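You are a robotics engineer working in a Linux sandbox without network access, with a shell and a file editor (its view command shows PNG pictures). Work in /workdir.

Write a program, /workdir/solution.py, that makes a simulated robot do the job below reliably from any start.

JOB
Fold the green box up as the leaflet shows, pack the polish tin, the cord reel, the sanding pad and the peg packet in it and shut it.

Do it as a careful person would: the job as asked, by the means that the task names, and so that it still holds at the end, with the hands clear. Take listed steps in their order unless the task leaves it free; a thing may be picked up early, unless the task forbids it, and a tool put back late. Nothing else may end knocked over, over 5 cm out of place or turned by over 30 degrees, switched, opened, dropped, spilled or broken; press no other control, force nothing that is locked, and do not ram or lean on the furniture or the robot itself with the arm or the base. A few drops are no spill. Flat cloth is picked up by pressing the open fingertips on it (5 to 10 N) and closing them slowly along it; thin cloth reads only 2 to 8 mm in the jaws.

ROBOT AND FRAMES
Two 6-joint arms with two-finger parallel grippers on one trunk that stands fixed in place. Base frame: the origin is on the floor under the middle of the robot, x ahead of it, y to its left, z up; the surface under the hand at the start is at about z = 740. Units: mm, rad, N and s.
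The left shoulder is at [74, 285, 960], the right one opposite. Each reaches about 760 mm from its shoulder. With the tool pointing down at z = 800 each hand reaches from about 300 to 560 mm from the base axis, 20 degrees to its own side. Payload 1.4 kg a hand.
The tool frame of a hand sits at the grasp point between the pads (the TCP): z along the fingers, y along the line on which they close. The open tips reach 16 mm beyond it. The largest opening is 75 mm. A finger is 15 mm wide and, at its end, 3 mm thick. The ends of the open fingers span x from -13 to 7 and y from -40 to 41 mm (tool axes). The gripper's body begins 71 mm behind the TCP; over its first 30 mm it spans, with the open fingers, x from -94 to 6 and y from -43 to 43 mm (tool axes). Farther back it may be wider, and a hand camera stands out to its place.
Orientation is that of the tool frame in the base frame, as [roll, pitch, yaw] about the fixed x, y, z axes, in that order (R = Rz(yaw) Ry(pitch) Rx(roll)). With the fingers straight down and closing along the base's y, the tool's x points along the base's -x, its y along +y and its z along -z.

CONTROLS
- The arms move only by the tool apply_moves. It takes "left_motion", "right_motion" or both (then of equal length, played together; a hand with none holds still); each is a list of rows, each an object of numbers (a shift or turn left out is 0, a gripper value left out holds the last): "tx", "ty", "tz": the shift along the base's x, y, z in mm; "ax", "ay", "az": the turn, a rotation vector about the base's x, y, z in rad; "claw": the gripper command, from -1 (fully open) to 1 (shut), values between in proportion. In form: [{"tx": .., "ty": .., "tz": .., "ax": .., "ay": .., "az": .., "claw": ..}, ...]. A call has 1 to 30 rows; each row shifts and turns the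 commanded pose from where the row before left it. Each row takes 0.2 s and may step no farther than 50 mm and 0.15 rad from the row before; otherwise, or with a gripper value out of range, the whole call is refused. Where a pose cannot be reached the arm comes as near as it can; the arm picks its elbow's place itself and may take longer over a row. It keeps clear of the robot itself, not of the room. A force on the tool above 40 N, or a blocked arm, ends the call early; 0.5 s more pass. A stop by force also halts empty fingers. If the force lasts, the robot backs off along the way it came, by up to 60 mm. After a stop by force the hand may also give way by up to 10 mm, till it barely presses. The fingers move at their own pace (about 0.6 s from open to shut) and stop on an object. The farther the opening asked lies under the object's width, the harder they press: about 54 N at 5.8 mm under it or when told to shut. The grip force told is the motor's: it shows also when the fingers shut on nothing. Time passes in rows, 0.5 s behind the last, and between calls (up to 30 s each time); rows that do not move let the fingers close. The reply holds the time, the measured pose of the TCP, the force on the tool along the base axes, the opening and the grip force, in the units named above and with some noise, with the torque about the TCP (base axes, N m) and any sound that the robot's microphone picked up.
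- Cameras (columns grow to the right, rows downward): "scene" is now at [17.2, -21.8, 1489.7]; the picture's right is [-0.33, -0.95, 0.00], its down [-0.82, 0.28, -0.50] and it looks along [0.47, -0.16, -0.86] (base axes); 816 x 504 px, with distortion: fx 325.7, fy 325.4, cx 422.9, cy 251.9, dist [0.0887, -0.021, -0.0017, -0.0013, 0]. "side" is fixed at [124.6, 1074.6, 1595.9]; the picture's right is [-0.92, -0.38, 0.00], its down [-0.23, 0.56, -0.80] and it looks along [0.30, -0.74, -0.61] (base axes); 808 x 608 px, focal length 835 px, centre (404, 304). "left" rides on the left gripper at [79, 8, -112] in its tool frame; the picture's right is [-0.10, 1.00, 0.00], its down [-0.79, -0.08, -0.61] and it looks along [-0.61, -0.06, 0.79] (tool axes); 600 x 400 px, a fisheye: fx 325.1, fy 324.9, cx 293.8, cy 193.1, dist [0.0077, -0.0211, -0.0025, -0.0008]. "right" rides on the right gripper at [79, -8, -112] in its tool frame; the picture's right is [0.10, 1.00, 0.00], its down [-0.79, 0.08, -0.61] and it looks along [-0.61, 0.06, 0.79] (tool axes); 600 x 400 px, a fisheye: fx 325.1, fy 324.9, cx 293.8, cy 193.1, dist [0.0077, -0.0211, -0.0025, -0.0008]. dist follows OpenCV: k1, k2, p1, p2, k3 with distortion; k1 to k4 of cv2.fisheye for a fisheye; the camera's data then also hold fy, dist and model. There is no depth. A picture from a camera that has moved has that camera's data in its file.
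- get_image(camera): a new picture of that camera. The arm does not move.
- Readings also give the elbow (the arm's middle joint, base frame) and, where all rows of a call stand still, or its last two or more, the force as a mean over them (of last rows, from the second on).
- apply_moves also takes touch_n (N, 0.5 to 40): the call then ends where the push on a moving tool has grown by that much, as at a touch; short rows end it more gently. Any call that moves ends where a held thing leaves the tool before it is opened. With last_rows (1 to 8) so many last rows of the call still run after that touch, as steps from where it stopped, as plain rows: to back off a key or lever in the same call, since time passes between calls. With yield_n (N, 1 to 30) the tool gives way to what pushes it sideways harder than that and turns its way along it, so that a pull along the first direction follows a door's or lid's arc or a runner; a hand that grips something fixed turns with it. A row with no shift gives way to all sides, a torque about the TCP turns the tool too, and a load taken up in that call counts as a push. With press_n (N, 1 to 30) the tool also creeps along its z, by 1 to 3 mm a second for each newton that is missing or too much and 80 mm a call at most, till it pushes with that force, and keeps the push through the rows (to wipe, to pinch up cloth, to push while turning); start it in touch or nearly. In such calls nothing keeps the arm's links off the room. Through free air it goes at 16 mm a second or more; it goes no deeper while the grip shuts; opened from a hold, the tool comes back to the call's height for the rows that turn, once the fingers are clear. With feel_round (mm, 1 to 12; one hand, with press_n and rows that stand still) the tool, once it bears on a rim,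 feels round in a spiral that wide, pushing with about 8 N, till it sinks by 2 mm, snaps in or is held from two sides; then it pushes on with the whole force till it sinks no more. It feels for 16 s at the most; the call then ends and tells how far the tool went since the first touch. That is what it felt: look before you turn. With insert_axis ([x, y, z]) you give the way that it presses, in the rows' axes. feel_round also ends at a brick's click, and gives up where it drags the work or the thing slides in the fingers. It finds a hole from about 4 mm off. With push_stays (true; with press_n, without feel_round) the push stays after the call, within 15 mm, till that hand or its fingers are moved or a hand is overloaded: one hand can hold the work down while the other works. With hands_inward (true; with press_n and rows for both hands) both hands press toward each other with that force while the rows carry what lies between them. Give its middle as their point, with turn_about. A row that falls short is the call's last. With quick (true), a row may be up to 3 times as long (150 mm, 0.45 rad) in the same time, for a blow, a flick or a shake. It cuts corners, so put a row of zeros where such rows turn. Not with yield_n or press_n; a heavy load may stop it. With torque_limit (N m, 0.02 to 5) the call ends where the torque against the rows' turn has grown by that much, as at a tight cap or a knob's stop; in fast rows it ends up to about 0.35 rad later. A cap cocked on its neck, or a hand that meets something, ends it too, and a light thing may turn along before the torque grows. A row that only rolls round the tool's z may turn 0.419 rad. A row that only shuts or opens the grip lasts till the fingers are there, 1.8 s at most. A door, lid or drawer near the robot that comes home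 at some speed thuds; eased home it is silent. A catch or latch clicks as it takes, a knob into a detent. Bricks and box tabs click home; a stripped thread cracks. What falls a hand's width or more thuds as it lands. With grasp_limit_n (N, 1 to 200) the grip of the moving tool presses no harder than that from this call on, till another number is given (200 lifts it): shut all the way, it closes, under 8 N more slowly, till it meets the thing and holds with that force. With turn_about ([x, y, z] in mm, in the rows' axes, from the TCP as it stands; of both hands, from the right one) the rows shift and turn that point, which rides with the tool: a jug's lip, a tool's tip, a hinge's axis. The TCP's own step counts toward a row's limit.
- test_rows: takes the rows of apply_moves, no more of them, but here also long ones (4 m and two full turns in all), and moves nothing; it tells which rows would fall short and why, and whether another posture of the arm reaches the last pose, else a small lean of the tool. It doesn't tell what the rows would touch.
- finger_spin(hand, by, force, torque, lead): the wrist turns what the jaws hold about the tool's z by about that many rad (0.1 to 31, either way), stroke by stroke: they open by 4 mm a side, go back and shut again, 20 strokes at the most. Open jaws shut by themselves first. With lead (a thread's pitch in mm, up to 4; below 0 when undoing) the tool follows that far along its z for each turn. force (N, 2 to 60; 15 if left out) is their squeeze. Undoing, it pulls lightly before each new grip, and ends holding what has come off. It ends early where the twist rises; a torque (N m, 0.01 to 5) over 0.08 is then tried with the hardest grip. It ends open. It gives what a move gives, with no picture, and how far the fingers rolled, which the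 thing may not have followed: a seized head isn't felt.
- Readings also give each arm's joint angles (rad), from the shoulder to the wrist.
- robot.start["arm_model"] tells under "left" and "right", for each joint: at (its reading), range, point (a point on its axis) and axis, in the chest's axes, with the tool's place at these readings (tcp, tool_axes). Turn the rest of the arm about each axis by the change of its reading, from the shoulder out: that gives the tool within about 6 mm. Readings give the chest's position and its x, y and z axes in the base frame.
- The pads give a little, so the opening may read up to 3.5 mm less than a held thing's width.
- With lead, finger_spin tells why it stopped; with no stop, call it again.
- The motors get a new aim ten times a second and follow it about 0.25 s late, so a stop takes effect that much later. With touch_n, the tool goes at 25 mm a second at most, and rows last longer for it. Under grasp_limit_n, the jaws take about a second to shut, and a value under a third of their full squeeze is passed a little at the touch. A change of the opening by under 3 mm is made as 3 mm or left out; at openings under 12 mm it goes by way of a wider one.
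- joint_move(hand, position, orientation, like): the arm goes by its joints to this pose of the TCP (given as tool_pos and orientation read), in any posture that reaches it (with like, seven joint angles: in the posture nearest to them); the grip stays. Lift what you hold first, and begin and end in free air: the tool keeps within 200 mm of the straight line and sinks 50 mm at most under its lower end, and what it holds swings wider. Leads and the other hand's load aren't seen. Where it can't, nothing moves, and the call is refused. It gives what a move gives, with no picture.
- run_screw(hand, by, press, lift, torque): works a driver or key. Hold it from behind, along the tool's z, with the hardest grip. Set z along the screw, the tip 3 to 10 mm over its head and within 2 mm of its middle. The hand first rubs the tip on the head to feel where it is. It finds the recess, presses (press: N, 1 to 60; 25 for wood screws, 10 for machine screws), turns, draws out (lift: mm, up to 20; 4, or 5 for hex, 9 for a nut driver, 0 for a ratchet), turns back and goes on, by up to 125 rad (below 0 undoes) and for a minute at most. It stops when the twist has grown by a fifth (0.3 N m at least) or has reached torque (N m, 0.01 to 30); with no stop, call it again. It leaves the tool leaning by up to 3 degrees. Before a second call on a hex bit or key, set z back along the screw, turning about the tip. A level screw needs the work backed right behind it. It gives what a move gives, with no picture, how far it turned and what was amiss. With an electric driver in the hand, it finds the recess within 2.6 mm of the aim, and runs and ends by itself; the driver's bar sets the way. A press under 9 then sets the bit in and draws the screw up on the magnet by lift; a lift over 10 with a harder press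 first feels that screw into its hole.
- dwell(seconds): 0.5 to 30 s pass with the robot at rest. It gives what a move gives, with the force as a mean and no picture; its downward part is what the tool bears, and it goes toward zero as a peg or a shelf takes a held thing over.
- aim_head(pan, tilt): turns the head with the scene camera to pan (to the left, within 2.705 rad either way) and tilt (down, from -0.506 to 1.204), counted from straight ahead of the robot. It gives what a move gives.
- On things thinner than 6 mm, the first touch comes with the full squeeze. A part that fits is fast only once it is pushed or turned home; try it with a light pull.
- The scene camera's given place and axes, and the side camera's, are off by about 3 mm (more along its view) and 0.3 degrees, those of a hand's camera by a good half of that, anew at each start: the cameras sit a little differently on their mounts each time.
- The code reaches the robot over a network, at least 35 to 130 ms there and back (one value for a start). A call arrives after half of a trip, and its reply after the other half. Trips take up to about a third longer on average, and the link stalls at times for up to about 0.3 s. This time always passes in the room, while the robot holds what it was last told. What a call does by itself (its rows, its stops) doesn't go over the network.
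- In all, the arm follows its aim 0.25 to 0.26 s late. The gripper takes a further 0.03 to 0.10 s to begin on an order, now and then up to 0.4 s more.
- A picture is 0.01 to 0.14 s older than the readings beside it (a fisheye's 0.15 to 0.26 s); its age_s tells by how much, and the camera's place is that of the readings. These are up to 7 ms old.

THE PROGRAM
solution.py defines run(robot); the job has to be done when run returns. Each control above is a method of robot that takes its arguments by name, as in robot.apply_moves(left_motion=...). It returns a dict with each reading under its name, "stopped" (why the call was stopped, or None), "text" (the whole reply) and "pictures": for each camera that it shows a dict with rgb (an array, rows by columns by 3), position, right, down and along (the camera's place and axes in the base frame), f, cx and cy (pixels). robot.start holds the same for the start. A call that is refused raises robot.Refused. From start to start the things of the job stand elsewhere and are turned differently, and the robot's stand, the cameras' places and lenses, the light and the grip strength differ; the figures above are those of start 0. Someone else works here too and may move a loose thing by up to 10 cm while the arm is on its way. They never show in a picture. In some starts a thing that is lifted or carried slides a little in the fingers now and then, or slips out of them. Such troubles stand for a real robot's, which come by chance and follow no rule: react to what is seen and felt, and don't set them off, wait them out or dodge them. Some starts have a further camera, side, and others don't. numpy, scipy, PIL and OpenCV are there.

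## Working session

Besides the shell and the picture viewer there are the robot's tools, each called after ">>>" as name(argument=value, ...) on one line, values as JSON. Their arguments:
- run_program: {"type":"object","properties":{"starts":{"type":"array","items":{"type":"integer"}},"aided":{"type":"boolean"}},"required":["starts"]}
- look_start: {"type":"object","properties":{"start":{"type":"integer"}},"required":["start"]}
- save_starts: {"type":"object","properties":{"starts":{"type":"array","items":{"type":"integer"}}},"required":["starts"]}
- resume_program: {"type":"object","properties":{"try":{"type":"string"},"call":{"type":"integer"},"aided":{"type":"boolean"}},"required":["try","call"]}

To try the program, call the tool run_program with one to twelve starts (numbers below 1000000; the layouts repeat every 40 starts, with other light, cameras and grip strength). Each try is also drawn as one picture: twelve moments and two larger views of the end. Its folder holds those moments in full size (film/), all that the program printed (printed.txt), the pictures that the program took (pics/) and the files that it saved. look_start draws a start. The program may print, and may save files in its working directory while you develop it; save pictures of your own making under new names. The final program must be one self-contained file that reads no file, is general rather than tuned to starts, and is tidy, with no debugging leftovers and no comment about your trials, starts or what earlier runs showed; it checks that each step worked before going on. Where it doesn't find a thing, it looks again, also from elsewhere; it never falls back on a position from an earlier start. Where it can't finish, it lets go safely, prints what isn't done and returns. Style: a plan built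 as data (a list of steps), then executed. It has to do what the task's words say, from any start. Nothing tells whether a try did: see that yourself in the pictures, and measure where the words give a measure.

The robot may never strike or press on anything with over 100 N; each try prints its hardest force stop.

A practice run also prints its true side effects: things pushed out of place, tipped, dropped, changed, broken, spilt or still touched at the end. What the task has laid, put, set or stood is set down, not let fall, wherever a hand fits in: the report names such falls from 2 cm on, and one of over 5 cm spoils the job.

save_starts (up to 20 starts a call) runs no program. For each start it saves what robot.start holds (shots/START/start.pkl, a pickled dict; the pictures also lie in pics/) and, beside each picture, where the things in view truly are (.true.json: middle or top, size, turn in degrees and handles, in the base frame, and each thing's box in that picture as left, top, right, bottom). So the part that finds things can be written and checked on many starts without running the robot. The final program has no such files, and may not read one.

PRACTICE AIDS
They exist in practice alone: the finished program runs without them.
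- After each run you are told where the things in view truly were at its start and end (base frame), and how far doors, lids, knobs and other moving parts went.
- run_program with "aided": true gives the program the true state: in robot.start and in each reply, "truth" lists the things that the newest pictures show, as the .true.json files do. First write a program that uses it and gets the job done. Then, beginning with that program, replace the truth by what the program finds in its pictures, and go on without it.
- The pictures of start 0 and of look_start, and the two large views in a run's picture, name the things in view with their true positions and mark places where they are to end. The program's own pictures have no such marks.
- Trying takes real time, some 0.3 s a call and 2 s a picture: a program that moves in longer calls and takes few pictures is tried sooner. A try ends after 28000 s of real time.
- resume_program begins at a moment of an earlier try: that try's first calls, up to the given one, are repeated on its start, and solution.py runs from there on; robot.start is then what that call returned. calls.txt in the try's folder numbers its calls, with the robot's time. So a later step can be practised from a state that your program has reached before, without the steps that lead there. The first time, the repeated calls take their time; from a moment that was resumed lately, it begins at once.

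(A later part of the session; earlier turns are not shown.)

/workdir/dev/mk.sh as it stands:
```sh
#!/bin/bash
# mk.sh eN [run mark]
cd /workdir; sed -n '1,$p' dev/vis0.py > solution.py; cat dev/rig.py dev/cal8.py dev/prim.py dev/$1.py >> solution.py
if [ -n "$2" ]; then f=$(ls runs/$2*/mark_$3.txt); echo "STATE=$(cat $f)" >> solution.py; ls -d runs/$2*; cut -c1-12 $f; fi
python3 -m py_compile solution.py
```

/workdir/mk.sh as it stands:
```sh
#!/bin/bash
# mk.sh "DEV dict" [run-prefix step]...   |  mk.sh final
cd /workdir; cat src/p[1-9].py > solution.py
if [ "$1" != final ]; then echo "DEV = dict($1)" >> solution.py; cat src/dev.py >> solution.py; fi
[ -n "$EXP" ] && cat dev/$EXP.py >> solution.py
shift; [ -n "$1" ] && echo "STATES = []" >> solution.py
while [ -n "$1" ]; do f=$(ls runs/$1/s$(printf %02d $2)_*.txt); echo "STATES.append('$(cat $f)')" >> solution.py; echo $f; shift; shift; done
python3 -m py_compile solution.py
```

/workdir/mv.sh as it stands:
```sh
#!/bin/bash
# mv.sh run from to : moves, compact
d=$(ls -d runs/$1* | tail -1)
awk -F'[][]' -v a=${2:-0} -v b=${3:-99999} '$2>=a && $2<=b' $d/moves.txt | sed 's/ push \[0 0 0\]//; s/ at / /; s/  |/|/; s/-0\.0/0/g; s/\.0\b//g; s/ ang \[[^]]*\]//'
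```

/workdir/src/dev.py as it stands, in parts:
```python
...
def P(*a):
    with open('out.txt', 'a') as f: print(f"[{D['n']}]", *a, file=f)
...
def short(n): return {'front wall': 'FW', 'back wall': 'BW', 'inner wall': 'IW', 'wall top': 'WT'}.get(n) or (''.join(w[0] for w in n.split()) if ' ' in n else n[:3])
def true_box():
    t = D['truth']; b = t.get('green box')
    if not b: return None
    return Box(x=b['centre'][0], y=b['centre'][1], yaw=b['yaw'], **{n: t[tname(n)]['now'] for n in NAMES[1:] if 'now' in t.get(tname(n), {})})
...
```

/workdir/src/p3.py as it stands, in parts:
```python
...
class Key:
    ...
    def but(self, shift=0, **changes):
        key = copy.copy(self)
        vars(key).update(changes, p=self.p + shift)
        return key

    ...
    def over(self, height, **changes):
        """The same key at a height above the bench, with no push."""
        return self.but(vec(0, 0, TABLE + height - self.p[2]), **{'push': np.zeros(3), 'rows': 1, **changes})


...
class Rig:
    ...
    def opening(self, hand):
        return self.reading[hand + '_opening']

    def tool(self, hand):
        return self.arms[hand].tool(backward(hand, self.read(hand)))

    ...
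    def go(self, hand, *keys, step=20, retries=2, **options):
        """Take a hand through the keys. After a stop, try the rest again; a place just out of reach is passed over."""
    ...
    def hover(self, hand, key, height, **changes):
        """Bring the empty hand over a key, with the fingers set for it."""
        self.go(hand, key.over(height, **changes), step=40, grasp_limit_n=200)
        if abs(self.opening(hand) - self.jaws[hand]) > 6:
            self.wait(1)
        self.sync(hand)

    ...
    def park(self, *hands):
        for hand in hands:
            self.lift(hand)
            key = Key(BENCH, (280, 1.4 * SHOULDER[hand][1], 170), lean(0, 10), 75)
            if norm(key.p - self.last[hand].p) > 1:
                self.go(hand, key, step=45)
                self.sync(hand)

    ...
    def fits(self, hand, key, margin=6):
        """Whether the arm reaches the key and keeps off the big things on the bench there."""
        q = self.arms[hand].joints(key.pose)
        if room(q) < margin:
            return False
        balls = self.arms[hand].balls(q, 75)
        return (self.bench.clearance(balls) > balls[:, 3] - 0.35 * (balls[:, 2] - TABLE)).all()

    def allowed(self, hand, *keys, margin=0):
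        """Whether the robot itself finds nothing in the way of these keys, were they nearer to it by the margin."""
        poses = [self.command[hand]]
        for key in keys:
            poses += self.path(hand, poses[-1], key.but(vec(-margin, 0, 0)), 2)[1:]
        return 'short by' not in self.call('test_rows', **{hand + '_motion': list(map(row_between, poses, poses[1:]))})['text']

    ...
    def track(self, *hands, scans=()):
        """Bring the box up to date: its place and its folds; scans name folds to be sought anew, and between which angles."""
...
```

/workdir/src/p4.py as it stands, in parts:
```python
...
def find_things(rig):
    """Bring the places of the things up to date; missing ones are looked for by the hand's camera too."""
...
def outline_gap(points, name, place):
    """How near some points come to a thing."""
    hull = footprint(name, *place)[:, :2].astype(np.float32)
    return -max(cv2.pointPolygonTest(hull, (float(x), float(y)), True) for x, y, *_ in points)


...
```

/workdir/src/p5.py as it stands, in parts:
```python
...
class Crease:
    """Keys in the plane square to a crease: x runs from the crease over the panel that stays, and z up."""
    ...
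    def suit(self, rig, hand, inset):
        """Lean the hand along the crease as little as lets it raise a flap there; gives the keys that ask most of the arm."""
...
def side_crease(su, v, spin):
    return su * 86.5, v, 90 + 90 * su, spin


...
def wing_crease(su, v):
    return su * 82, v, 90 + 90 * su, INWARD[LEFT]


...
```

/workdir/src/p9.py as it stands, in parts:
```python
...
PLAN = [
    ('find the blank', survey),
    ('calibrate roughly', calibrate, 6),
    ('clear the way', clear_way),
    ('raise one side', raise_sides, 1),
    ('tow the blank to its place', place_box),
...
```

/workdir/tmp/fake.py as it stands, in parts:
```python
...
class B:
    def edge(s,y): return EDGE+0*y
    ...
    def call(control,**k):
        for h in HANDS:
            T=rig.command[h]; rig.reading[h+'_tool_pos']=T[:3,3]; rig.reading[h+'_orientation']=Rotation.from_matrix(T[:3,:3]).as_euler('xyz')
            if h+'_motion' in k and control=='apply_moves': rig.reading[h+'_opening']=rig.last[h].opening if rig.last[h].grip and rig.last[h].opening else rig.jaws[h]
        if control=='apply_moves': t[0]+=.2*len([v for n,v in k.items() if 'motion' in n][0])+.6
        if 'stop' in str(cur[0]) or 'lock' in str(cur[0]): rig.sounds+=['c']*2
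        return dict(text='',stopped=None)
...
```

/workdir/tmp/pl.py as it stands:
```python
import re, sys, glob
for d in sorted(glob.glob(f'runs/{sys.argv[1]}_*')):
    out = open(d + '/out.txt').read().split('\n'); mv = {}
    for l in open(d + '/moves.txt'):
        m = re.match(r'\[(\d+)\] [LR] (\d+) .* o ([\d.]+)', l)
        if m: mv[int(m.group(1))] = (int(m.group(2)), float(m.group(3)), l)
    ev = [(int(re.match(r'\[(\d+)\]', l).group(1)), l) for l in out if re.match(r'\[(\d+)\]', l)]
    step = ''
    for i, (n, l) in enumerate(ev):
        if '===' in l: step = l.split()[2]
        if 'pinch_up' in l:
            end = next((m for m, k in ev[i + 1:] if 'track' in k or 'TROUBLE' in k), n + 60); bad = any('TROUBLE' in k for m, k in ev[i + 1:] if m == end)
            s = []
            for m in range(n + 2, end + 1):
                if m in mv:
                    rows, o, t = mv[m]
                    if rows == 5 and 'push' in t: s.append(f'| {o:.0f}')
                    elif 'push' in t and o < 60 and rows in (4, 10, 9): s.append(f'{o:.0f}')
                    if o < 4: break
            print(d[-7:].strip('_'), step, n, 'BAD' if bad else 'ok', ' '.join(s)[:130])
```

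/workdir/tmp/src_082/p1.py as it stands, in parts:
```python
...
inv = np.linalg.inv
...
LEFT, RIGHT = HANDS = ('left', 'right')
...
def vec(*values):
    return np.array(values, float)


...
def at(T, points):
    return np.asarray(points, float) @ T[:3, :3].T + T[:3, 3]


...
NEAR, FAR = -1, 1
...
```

```bash
cd /workdir; sed -i "s/if o < 4: break/if 1.2 < o < 4: break/" tmp/pl.py; python3 tmp/pl.py 093 | grep BAD; ./mv.sh 093_start49 102 122 | cut -c1-125; grep -h FLAP runs/086_*/out.txt runs/085_*/out.txt 2>/dev/null | head -12 | cut -c1-170
```

```text
start41 6 182 BAD | 69 43 | 72 44 | 73 | 71 41 | 74 | 69 35 | 70
start41 16 558 BAD | 63 3
start43 13 413 BAD | 65 20 0 | 57 0 | 56 42 26 0 | 58 0 | 60 41 24 0 | 60 10 0 | 62 44 27 0
start43 15 668 BAD | 65 35 | 69 | 65 30 | 62 60 | 67 52 | 64 58 56 | 57 39 | 57 49 32 22 19
start44 3 90 BAD | 71 44 | 73 42 | 62 42 27 0 | 61 17 0 | 53 37 9 0 | 58 14 0 | 57 33 19 0
start44 3 137 BAD | 69 41 | 70 35 | 69 48 24 0 | 74 43 | 72 38 | 74 44 | 72 54 33 14 0
start49 3 101 BAD | 70 40 | 60 17 0 | 57 37 0 | 53 0 | 57 41 23 0 | 56 9 0 | 64 50 30 13 0
start49 3 150 BAD | 68 17 0 | 55 14 0 | 55 39 19 0 | 57 12 0 | 57 40 23 0 | 60 19 0 | 59 43 27 0
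start50 3 101 BAD | 70 40 | 68 28 0 | 62 48 35 18 0 | 51 | 64 50 30 16 0 | 61 14 0 | 62 48 34 15 0
start50 3 150 BAD | 70 24 0 | 48 | 58 44 30 11 0 | 57 14 0 | 62 47 32 14 0 | 62 17 0 | 62 26 0
start50 6 313 BAD | 72 45 | 67 28 0 | 48 29 8 0 | 60 14 0 | 55 40 23 1 | 56 0 | 60 44 30 0
start50 6 369 BAD | 73 46 | 64 21 0 | 57 42 25 0 | 58 15 0 | 62 48 32 14 0 | 59 16 0 | 60 42 16 0
start50 6 427 BAD | 70 47 | 54 12 0 | 57 40 20 0 | 58 18 0 | 57 46 30 1 | 57 16 0 | 55 44 28 1
start59 3 114 BAD | 70 17 0 | 61 20 0 | 60 47 27 0 | 60 19 0 | 62 49 37 20 0 | 53 11 0 | 64 49 36 17 0
start59 13 434 BAD | 74 48 | 62 20 0 | 62 43 29 11 0 | 62 19 0 | 62 47 34 18 0 | 61 18 0 | 61 46 32 16 0
start59 15 587 BAD | 67 40 | 70 39 | 72 | 63 22 0 | 56 40 23 0 | 56 15 0 | 56 39 14 0
start65 3 101 BAD | 71 39 | 61 16 0 | 57 43 22 0 | 56 6 0 | 59 46 29 0 | 53 4 0 | 56 42 23 0
start75 3 99 BAD | 69 34 | 73 42 | 63 51 31 14 0 | 56 0 | 55 40 14 0 | 53 11 0 | 57 39 21 0
start75 3 146 BAD | 72 38 | 62 18 0 | 59 42 23 0 | 56 15 0 | 42 24 0 | 60 19 0 | 61 30 12 0
start75 3 198 BAD | 65 18 0 | 57 6 0 | 56 40 22 0 | 55 11 0 | 54 37 14 0 | 55 0 | 72
[102] L 2 [-67 40 75] miss [1.1 -0.1 -2] F [0 1 2] lag 0 2 o 74.9 
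[103] L 10 [-67 40 3] miss [4.4 -3.9 4.7] push [0 0 -22] F [0 -1 24] lag 3 54 o 74.9 
[104] L 5 [-67 40 3] miss [3.2 -2.3 3.2] push [3 0 -22] F [-6 -3 22] lag 1 39 o 69.8 
[105] L 10 [-67 40 3] miss [-6.7 -0.8 5.6] push [0 0 -19] F [3 -3 16] lag 0 31 o 40 
[106] L 8 [-67 40 40] miss [-0.2 -1.4 2.8] F [4 -3 -2] lag 0 3 o 74.9 
[107] L 9 [-67 40 3] miss [4.4 -3.3 3.4] push [0 0 -22] F [3 -2 24] lag 2 55 o 74.6 
[108] L 5 [-67 40 3] miss [7.4 -5.5 3.5] push [3 0 -22] F [-3 -3 27] lag 0 36 o 59.8 
[109] L 10 [-67 40 3] miss [-1.9 -3 8.7] push [0 0 -19] F [2 -2 14] lag 2 20 o 17.3 
[110] L 9 [-87 40 3] miss [-2.6 -5 1.5] push [0 0 -10] F [0 -1 11] lag 1 19 o 0 
[111] L 8 [-67 40 40] miss [0.1 -3.1 3.3] F [0 1 -1] lag 0 4 o 74.9 
[112] L 8 [-67 40 3] miss [3.3 -1.7 2.7] push [0 0 -22] F [4 -1 25] lag 2 55 o 74.6 
[113] L 5 [-67 40 3] miss [6.1 -2.3 2.6] push [3 0 -22] F [0 -2 22] lag 1 37 o 57 
[114] L 4 [-67 40 3] miss [6.8 -2.3 2.8] push [2 0 -22] F [-1 -3 20] lag 4 27 o 37.1 
[115] L 4 [-67 40 3] miss [10.6 -6 2.9] push [2 0 -22] F [-1 0 28] lag 2 49 o 0 
[116] L 9 [-67 40 40] miss [-0.2 -3 1] F [0 1 1] lag 0 3 o 74.6 
[117] L 10 [-67 40 3] miss [3.4 -3 3.1] push [0 0 -22] F [4 -3 24] lag 2 56 o 74.2 
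[118] L 5 [-67 40 3] miss [5.5 -4.1 2.9] push [3 0 -22] F [-2 -3 24] lag 0 38 o 52.8 
[119] L 10 [-67 40 3] miss [-2 -3.6 10.1] push [0 0 -19] F [1 -3 12] lag 2 18 o 0.3 
[120] L 9 [-67 40 40] miss [-1.4 -2.5 2.8] F [2 -1 -1] lag 0 4 o 74.9 
[121] L 9 [-67 40 3] miss [2.4 -1.3 2.8] push [0 0 -22] F [6 -3 24] lag 2 56 o 74.6 
[122] L 5 [-67 40 3] miss [5.8 -3.1 3.3] push [3 0 -22] F [-1 -4 23] lag 1 36 o 57.3 
[105] FLAP inner wall r 8 BAD the flap has not com 71s s62m5 r54/12+11 (1+-1)| s64m5 r51/15+13 (1+-1)| s64m6 r52/16+13 (1+-1)| s64m7 r48/15+15 (2+-2)| s65m6 r48/15+14 (2+
[156] FLAP far side l 0 OK 60s s68m-3 r62/26 (7)| s68m-2 r57/41 (17)| s65m-2 r50/49 (22)| s60m-0 r46/54 (25)| s56m-1 r40/54 (27)| s56m-2 r28/83 F2/88
[216] FLAP far wing l 0 BAD the flap has not com 74s s62m1 r7/1 F0/1 (1)| s50m13 r0/1 (1)| s40m19 (1)| s67m-2 r32/1 (1)| s70m-3 r35/2 (2)| s48m6 r0/1 (1)| s56m4 r6/1 F0/1
[253] FLAP tuck l 0 OK 39s s64m0 r57/30 (10)| s66m-1 r52/49 (22)| s62m0 r44/60 (29)| s54m2 r17/111 F2/89
[76] FLAP inner wall l 28 BAD stopped in row 8 (le 32s s64m1 r47/0+0 (0+0)| s52m5 r49/-0+0 (-0+0)| s0m40
[135] FLAP near side l 28 BAD the flap has not com 71s s66m6 r38/3 F0/3 (3)| s69m5 r58/37 (14)| s69m4 r54/48 (21)| s62m8 r47/54 (26)| s58m10 r41/55 (28)| s54m11 r39/59 (3
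[195] FLAP tuck l 0 OK 71s s60m2 r58/29 (9)| s62m2 r46/44 (20)| s58m1 r36/51 (26)| s54m2 r31/58 F25/43 (29)| s54m2 r31/59 F16/67 (32)| s43m3 (32)| s54m4 r18/104 F2/88
[100] FLAP far side l 0 BAD the flap has not com 61s s65m-3 r49/6 (6)| s65m-3 r57/15 (15)| s60m-1 r45/39 (19)| s56m-1 r43/43 (19)| s43m3 (20)| s44m8 (19)| s44m14 (15)|
[158] FLAP far wing l 0 BAD the flap has not com 69s s64m-4 r52/28 (10)| s60m-4 r44/40 (20)| s50m-3 r35/47 (21)| s48m-3 r35/50 (24)| s50m-4 r34/52 (25)| s46m-3 r34/54 (26
[216] FLAP tuck l 0 BAD the flap has not com 66s s58m2 r47/8 (8)| s56m3 r41/36 (17)| s56m5 r35/45 (20)| s49m4 r35/48 (22)| s52m3 r34/50 (24)| s56m4 r34/48 (24)| s50m4 r33
[103] FLAP inner wall l 0 BAD the flap has not com 70s s64m1 r62/13+12 (1+-0)| s63m3 r50/15+14 (2+-0)| s53m3 r49/13+14 (2+0)| s50m5 (1+1)| s57m8 r4/0+1 F0/0+1 (1+0)| s54m
[161] FLAP far side l 0 BAD the flap has not com 68s s66m-2 r64/25 (7)| s66m-1 r54/38 (16)| s58m2 r44/41 (19)| s52m2 r43/46 (22)| s54m1 r42/48 (23)| s54m1 r41/50 (24)| s5
```

```bash
cd /workdir; ls -d runs/08[3-9]_* | sed 's/_start.*//' | uniq -c; for r in 087 088; do grep -h FLAP runs/${r}_*/out.txt | cut -d' ' -f3- | cut -c1-118; done | head -60
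```

```text
      1 runs/083
      1 runs/084
      1 runs/085
      8 runs/086
      5 runs/087
      1 runs/088
      1 runs/089
inner wall r 8 BAD the flap has not com 93s dip-2.2 s60m7 r18/3+-1 F0/3+-1 (3+-1)| s55m12 r0/3+-2 (3+-2)| s56m12 k39/1
far side l 8 BAD the flap has not com 101s dip-2.9 s68m-1 r17/0 F0/0 (0)| s59m8 r5/0 F0/0 (0)| s56m9 k34/0 k10/0 F0/0 
far wing l 0 OK 40s dip-3.3 s56m7 r31/2 (2)| s59m8 r39/16 (16)| s55m8 k48/21 k40/38 k32/52 k7/90 F2/89
tuck l 0 OK 36s dip-2.4 s65m-0 r50/30 (12)| s64m1 r40/42 (24)| s54m2 k42/53 k18/87 F2/88
inner wall l 0 OK 49s dip-3.0 s66m4 r44/6+-1 (6+-1)| s66m4 r49/27+11 (9+0)| s57m4 k51/10+1 k50/12+4 k49/12+5 k46/15+9 
far side l 0 OK 39s dip-3.5 s64m1 r50/8 (8)| s66m1 r48/34 (18)| s58m4 k53/20 k48/31 k42/42 k28/61 F2/87
near side l 0 OK 39s dip-1.9 s68m5 r66/28 (8)| s69m5 r52/32 (19)| s59m8 k56/25 k51/35 k43/49 k14/84 F2/88
far wing l 28 BAD the flap has not com 87s dip-3.6 s62m5 r28/0 F0/0 (-0)| s38m22 (-0)| s56m12 k32/0 k13/0 F0/0 (-0)| s
inner wall l 0 BAD the flap has not com 77s dip-2.3 s68m-1 r44/6+-1 (6+-1)| s68m1 r52/28+11 (11+1)| s56m3 k51/11+2 k50
far side l 0 OK 37s dip-3.2 s62m5 r55/28 (9)| s56m6 r44/36 (14)| s57m5 k45/17 k41/29 k37/38 k28/53 F2/86
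far wing l 0 OK 35s dip-3.2 s62m2 r54/32 (11)| s60m2 r46/46 (22)| s53m6 k45/30 k32/52 k19/74 F2/88
tuck l 0 OK 36s dip-3.3 s61m4 r52/32 (12)| s60m4 r38/40 (24)| s54m5 k44/28 k22/66 F2/87
far side l 16 BAD the flap has not com 87s dip-2.5 s67m-1 r43/0 (0)| s71m-3 r43/0 (-0)| s62m3 k36/0 k21/0 F0/0 (-0)| s
near side l 8 OK 50s dip-2.5 s65m6 r58/27 (8)| s68m3 r55/43 (18)| s69m2 k67/20 k61/31 k53/42 k38/62 k19/85 F15/89 (47)
far wing l 0 OK 37s dip-2.9 s61m2 r40/9 (9)| s63m1 r36/33 (22)| s57m3 k45/23 k25/60 k3/89 F3/89
inner wall l 0 OK 43s dip-2.5 s66m2 r42/5+-1 (5+-1)| s69m1 r23/9+0 F0/9+0 (9+0)| s73m-1 k68/10+1 k65/14+3 k60/16+4 k44
far side l 0 OK 40s dip-3.7 s60m6 r39/6 (6)| s57m8 r38/10 (10)| s52m9 k46/15 k44/22 k41/27 k36/40 k23/59 F3/87
near side l 0 OK 37s dip-2.1 s65m6 r46/5 (5)| s71m3 r47/17 (17)| s66m5 k59/22 k51/36 k42/51 k25/72 F3/89
far wing l 16 BAD the flap has not com 83s dip-3.4 s61m-0 r30/0 (0)| s65m-1 r30/0 (0)| s47m12 k32/0 k15/0 F0/0 (0)| s6
near wing l 8 BAD the flap has not com 83s dip-1.8 s65m3 r37/3 (1)| s57m12 r13/3 F0/3 (2)| s53m13 k38/0 k19/3 F0/3 (1)
tuck l 0 OK 36s dip-3.1 s63m-0 r48/30 (11)| s62m-0 r38/43 (24)| s56m3 k36/52 k14/88 F3/87
```

```bash
cd /workdir; cat > dev/x6.py <<'EOF'

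FL = [('far side', [side_crease(FAR, v, 0)[:3] for v in (0, 40, -40)], 48, 20), ('near side', [side_crease(NEAR, v, 0)[:3] for v in (0, 40, -40)], 48, 20),
      ('inner wall', [(0, -141.4, 90)], 47, 21), ('far wing', [wing_crease(FAR, 230)[:3]], 40, 24), ('near wing', [wing_crease(NEAR, 230)[:3]], 40, 24), ('tuck', [(0, 297.5, -90)], 40, 24)]
VAR = [(-2, 7, 5, 0), (-3.5, 7, 5, 1), (-3.5, 0, 0, 1), (-5, 7, 5, 1), (-5, 0, 0, 1), (-6.5, 7, 5, 1), (-4, 4, 12, 1)]
def lift(rig, hand, c, name, length, inset, dip, toe, pitch, slow):
    p0 = c.pitch; c.pitch = pitch if p0 <= 5 else max(p0, pitch)
    def key(roll, opening, press=22, side=0, x=inset, **more):
        return c.key((x, 3), -roll, opening, push=(side, -press), toe=toe, **more)
    wide = min(75, length + inset + 8); s = ''
    try:
        rig.hover(hand, key(dip, wide), 45)
        rig.go(hand, key(dip, wide).over(8), key(dip, wide, 0, rows=2), key(dip, wide, rows=3), retries=0)
        if slow: rig.go(hand, key(dip, wide - 3, side=3, rows=2, grip=True), key(0.5, wide - 9, side=3, rows=12, grip=True), key(3.5, wide - 9, rows=3, grip=True), grasp_limit_n=16, retries=0)
        else:
            rig.go(hand, key(dip, wide - 9, side=3, rows=5, grip=True), grasp_limit_n=16, retries=0); rig.go(hand, key(3.5, wide - 9, rows=2, grip=True), retries=0)
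        rig.call('get_image', camera=hand); t = true_box(); a = t[name] + t['wall top'] * (name == 'inner wall')
        k = key(0, rig.opening(hand)); x = at(inv(t.frame @ inv(rig.box.frame) @ c.frame) @ rig.tool(hand), k.tip)[0]
        s = f"{a:.0f}/{rig.opening(hand):.0f}/{x:.0f}"
    except Trouble as e: s = 'stop'
    loose = rig.last[hand].but(grip=False, opening=min(rig.opening(hand) + 12, 75), push=vec(0, 0, -8), rows=3)
    rig.go(hand, loose, loose.over(25, rows=2), grasp_limit_n=200); c.pitch = p0
    return s.ljust(9)
def flaps(rig):
    find_things(rig); done = 0
    for name, places, length, inset in FL:
        ch = []
        for hand, place, spin in product(HANDS, places, (-90, 90, 0)):
            if (spin == 0) != (abs(place[2]) == 90): continue
            c = Crease(rig.box, *place, spin); keys = c.suit(rig, hand, inset); x, y, _ = at(c.frame, (-length - 14, 0, 0))
            ease = rig.ease(hand, *keys)
            if ease > 8 and x > rig.bench.edge(y) and x > 255 and all(rig.fits(hand, k, 0) for k in keys) and all(outline_gap([(x, y)], n, p) > 25 for n, p in rig.things.items()):
                ch.append((ease - 0.3 * c.pitch + (hand == LEFT), hand, place, spin, keys))
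        for _, hand, place, spin, keys in sorted(ch, key=lambda c: -c[0])[:2]:
            if done >= 3: return
            rig.park(*HANDS)
            if not rig.allowed(hand, *keys, margin=8): continue
            rig.go(hand, keys[0].but(rows=3), step=40); rig.track(hand)
            c = Crease(rig.box, *place, spin); c.suit(rig, hand, inset); done += 1
            P('FLAP', short(name).ljust(3), hand[0], str(c.pitch).ljust(2), *[lift(rig, hand, c, name, length, inset, *v) for v in VAR])
            rig.park(hand); rig.call('get_image', camera='scene'); t = true_box(); P('rest', t[name])
            break
PLAN[2:] = [('flaps', flaps)]
EOF
EXP=x6 ./mk.sh "tries=1"
```

```text
(no output)
```

```bash
cd /workdir; sed -n '/=== 4/,/=== 5/p' runs/093_start56/out.txt | cut -c1-100 | head -14; ./mv.sh 093_start56 128 142 | cut -c1-120; echo; sed -n '/=== 5/,/=== 8/p' runs/093_start44/out.txt | cut -c1-130 | head -16
```

```text
[117] === 4 tow the blank to its place t=178 real=376
[117]   tow
[126]   track  at 373,10,-2 err -0.7,2.3,0.8  sh=0.98
[126]   tow
[135]   track  at 372,8,-2 err -0.3,2.3,0.3  sh=0.97
[135]   tow
[144]   track  at 372,10,-2 err 0.1,2.5,0.9  sh=0.98
[144]   tow
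[153]   track  at 372,9,-2 err -0.0,2.3,0.6  sh=0.98
[153]   tow
[162]   track  at 371,9,-2 err -0.0,2.3,0.7  sh=0.98
[162]   tow
[171]   track  at 372,10,-2 err 0.3,1.9,0.0  sh=0.97
[171]   TROUBLE the box will not go to its place
[128] L 14 [86 -35 100] miss [0.2 -1.6 -2.9] F [3 -2 1] lag 0 3 o 57.8 
[129] L 14 [86 -35 9] miss [2.6 1.5 -0.8] F [1 0 1] lag 0 3 o 2.2 
[130] L 4 [95 -35 9] miss [5.4 1.2 -0.9] F [-1 0 1] lag 0 5 o 2.2 
[131] L 2 [100 -34 9] miss [6.7 1.7 -0.6] F [-3 0 2] lag 0 7 o 2.2 
[132] L 10 [95 -35 100] miss [3.6 -0.6 6.9] F [-1 0 0] lag 0 8 o 50 
[133] L 4 [86 -35 110] miss [3.4 -1 5.5] F [0 0 -1] lag 0 6 o 50 
[134] L 14 [-100 410 170] miss [1.6 0.5 1] F [1 0 -1] lag 0 2 o 75.1 
[137] L 14 [86 -35 100] miss [1 -1.8 -0.8] F [-6 3 -1] lag 0 2 o 59.2 
[138] L 14 [86 -35 9] miss [2 3.4 0.9] F [0 0 1] lag 0 4 o 2.5 
[139] L 4 [96 -32 9] miss [2.8 4.1 0.2] F [0 -1 0] lag 0 5 o 2.5 
[140] L 2 [98 -29 9] miss [2.8 4.4 0] F [-1 0 -1] lag 0 5 o 2.5 
[141] L 10 [96 -32 100] miss [0.7 3.2 4.6] F [0 0 -2] lag 0 6 o 49.7 
[142] L 4 [86 -35 110] miss [0.4 3 5.2] F [2 -1 -1] lag 0 6 o 49.7 

[233] === 5 calibrate t=412 real=797
[234]   track  at 412,12,1 err -3.9,2.0,0.3  sh=0.99
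[299]   track  at 412,12,1 err -3.7,2.5,0.3  sh=0.99
[299]   cal 34 [0.6 2.7 1.5 10.4 2.3 20.9 12.4 -4.3 -0.3 2.1 -4.4 -1.8 -4.0 -1.1 0.1] [1.0 2.5 1.4 3.3 -6.6 -6.1 3.5 5.6 3.1 -0.6 
[299] === 6 raise the other side t=483 real=937
[303]   track l at 412,12,1 err -1.0,2.9,0.8 fs=0(+78) sh=0.61
[303] === 7 set the far side upright t=494 real=944
[307]   track r at 412,12,1 err -3.0,2.3,0.4 fs=0(+69) sh=0.73
[324]   track lr at 412,12,2 err -2.8,3.5,-0.5 fs=0(+72) fbe=1(-10) sh=0.79
[328]   track r at 412,12,2 err -2.9,2.1,-0.4 fs=0(+69) fbe=1(-12) sh=0.83
[345]   track lr at 412,12,2 err -2.7,3.3,-0.4 fs=0(+71) fbe=1(-10) sh=0.83
[345]   TROUBLE the far side does not stay upright
[350]   track  at 412,12,2 err -3.1,2.9,-0.4 fs=0(+68) fbe=1(-10) sh=0.94
[354]   track r at 412,12,2 err -2.7,2.2,-0.3 fs=0(+67) fbe=1(-10) sh=0.73
[371]   track lr at 412,12,2 err -2.7,3.3,-0.4 fs=0(+70) fbe=1(-10) sh=0.83
[375]   track r at 412,12,2 err -2.9,2.5,-0.3 fs=0(+68) fbe=1(-11) sh=0.84
```

```bash
cd /workdir && ls && cat mk.sh && cat dev/x6.py && wc -l src/*.py
```

```text
__pycache__
dev
lg.sh
mk.sh
mv.sh
pics
runs
shots
sm.sh
solution.py
src
start0
tmp
#!/bin/bash
# mk.sh "DEV dict" [run-prefix step]...   |  mk.sh final
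cd /workdir; cat src/p[1-9].py > solution.py
if [ "$1" != final ]; then echo "DEV = dict($1)" >> solution.py; cat src/dev.py >> solution.py; fi
[ -n "$EXP" ] && cat dev/$EXP.py >> solution.py
shift; [ -n "$1" ] && echo "STATES = []" >> solution.py
while [ -n "$1" ]; do f=$(ls runs/$1/s$(printf %02d $2)_*.txt); echo "STATES.append('$(cat $f)')" >> solution.py; echo $f; shift; shift; done
python3 -m py_compile solution.py

FL = [('far side', [side_crease(FAR, v, 0)[:3] for v in (0, 40, -40)], 48, 20), ('near side', [side_crease(NEAR, v, 0)[:3] for v in (0, 40, -40)], 48, 20),
      ('inner wall', [(0, -141.4, 90)], 47, 21), ('far wing', [wing_crease(FAR, 230)[:3]], 40, 24), ('near wing', [wing_crease(NEAR, 230)[:3]], 40, 24), ('tuck', [(0, 297.5, -90)], 40, 24)]
VAR = [(-2, 7, 5, 0), (-3.5, 7, 5, 1), (-3.5, 0, 0, 1), (-5, 7, 5, 1), (-5, 0, 0, 1), (-6.5, 7, 5, 1), (-4, 4, 12, 1)]
def lift(rig, hand, c, name, length, inset, dip, toe, pitch, slow):
    p0 = c.pitch; c.pitch = pitch if p0 <= 5 else max(p0, pitch)
    def key(roll, opening, press=22, side=0, x=inset, **more):
        return c.key((x, 3), -roll, opening, push=(side, -press), toe=toe, **more)
    wide = min(75, length + inset + 8); s = ''
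    try:
        rig.hover(hand, key(dip, wide), 45)
        rig.go(hand, key(dip, wide).over(8), key(dip, wide, 0, rows=2), key(dip, wide, rows=3), retries=0)
        if slow: rig.go(hand, key(dip, wide - 3, side=3, rows=2, grip=True), key(0.5, wide - 9, side=3, rows=12, grip=True), key(3.5, wide - 9, rows=3, grip=True), grasp_limit_n=16, retries=0)
        else:
            rig.go(hand, key(dip, wide - 9, side=3, rows=5, grip=True), grasp_limit_n=16, retries=0); rig.go(hand, key(3.5, wide - 9, rows=2, grip=True), retries=0)
        rig.call('get_image', camera=hand); t = true_box(); a = t[name] + t['wall top'] * (name == 'inner wall')
        k = key(0, rig.opening(hand)); x = at(inv(t.frame @ inv(rig.box.frame) @ c.frame) @ rig.tool(hand), k.tip)[0]
        s = f"{a:.0f}/{rig.opening(hand):.0f}/{x:.0f}"
    except Trouble as e: s = 'stop'
    loose = rig.last[hand].but(grip=False, opening=min(rig.opening(hand) + 12, 75), push=vec(0, 0, -8), rows=3)
    rig.go(hand, loose, loose.over(25, rows=2), grasp_limit_n=200); c.pitch = p0
    return s.ljust(9)
def flaps(rig):
    find_things(rig); done = 0
    for name, places, length, inset in FL:
        ch = []
        for hand, place, spin in product(HANDS, places, (-90, 90, 0)):
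            if (spin == 0) != (abs(place[2]) == 90): continue
            c = Crease(rig.box, *place, spin); keys = c.suit(rig, hand, inset); x, y, _ = at(c.frame, (-length - 14, 0, 0))
            ease = rig.ease(hand, *keys)
            if ease > 8 and x > rig.bench.edge(y) and x > 255 and all(rig.fits(hand, k, 0) for k in keys) and all(outline_gap([(x, y)], n, p) > 25 for n, p in rig.things.items()):
                ch.append((ease - 0.3 * c.pitch + (hand == LEFT), hand, place, spin, keys))
        for _, hand, place, spin, keys in sorted(ch, key=lambda c: -c[0])[:2]:
            if done >= 3: return
            rig.park(*HANDS)
            if not rig.allowed(hand, *keys, margin=8): continue
            rig.go(hand, keys[0].but(rows=3), step=40); rig.track(hand)
            c = Crease(rig.box, *place, spin); c.suit(rig, hand, inset); done += 1
            P('FLAP', short(name).ljust(3), hand[0], str(c.pitch).ljust(2), *[lift(rig, hand, c, name, length, inset, *v) for v in VAR])
            rig.park(hand); rig.call('get_image', camera='scene'); t = true_box(); P('rest', t[name])
            break
PLAN[2:] = [('flaps', flaps)]
  137 src/dev.py
  286 src/p1.py
  336 src/p2.py
  272 src/p3.py
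  349 src/p4.py
  517 src/p5.py
   73 src/p9.py
 1970 total
```

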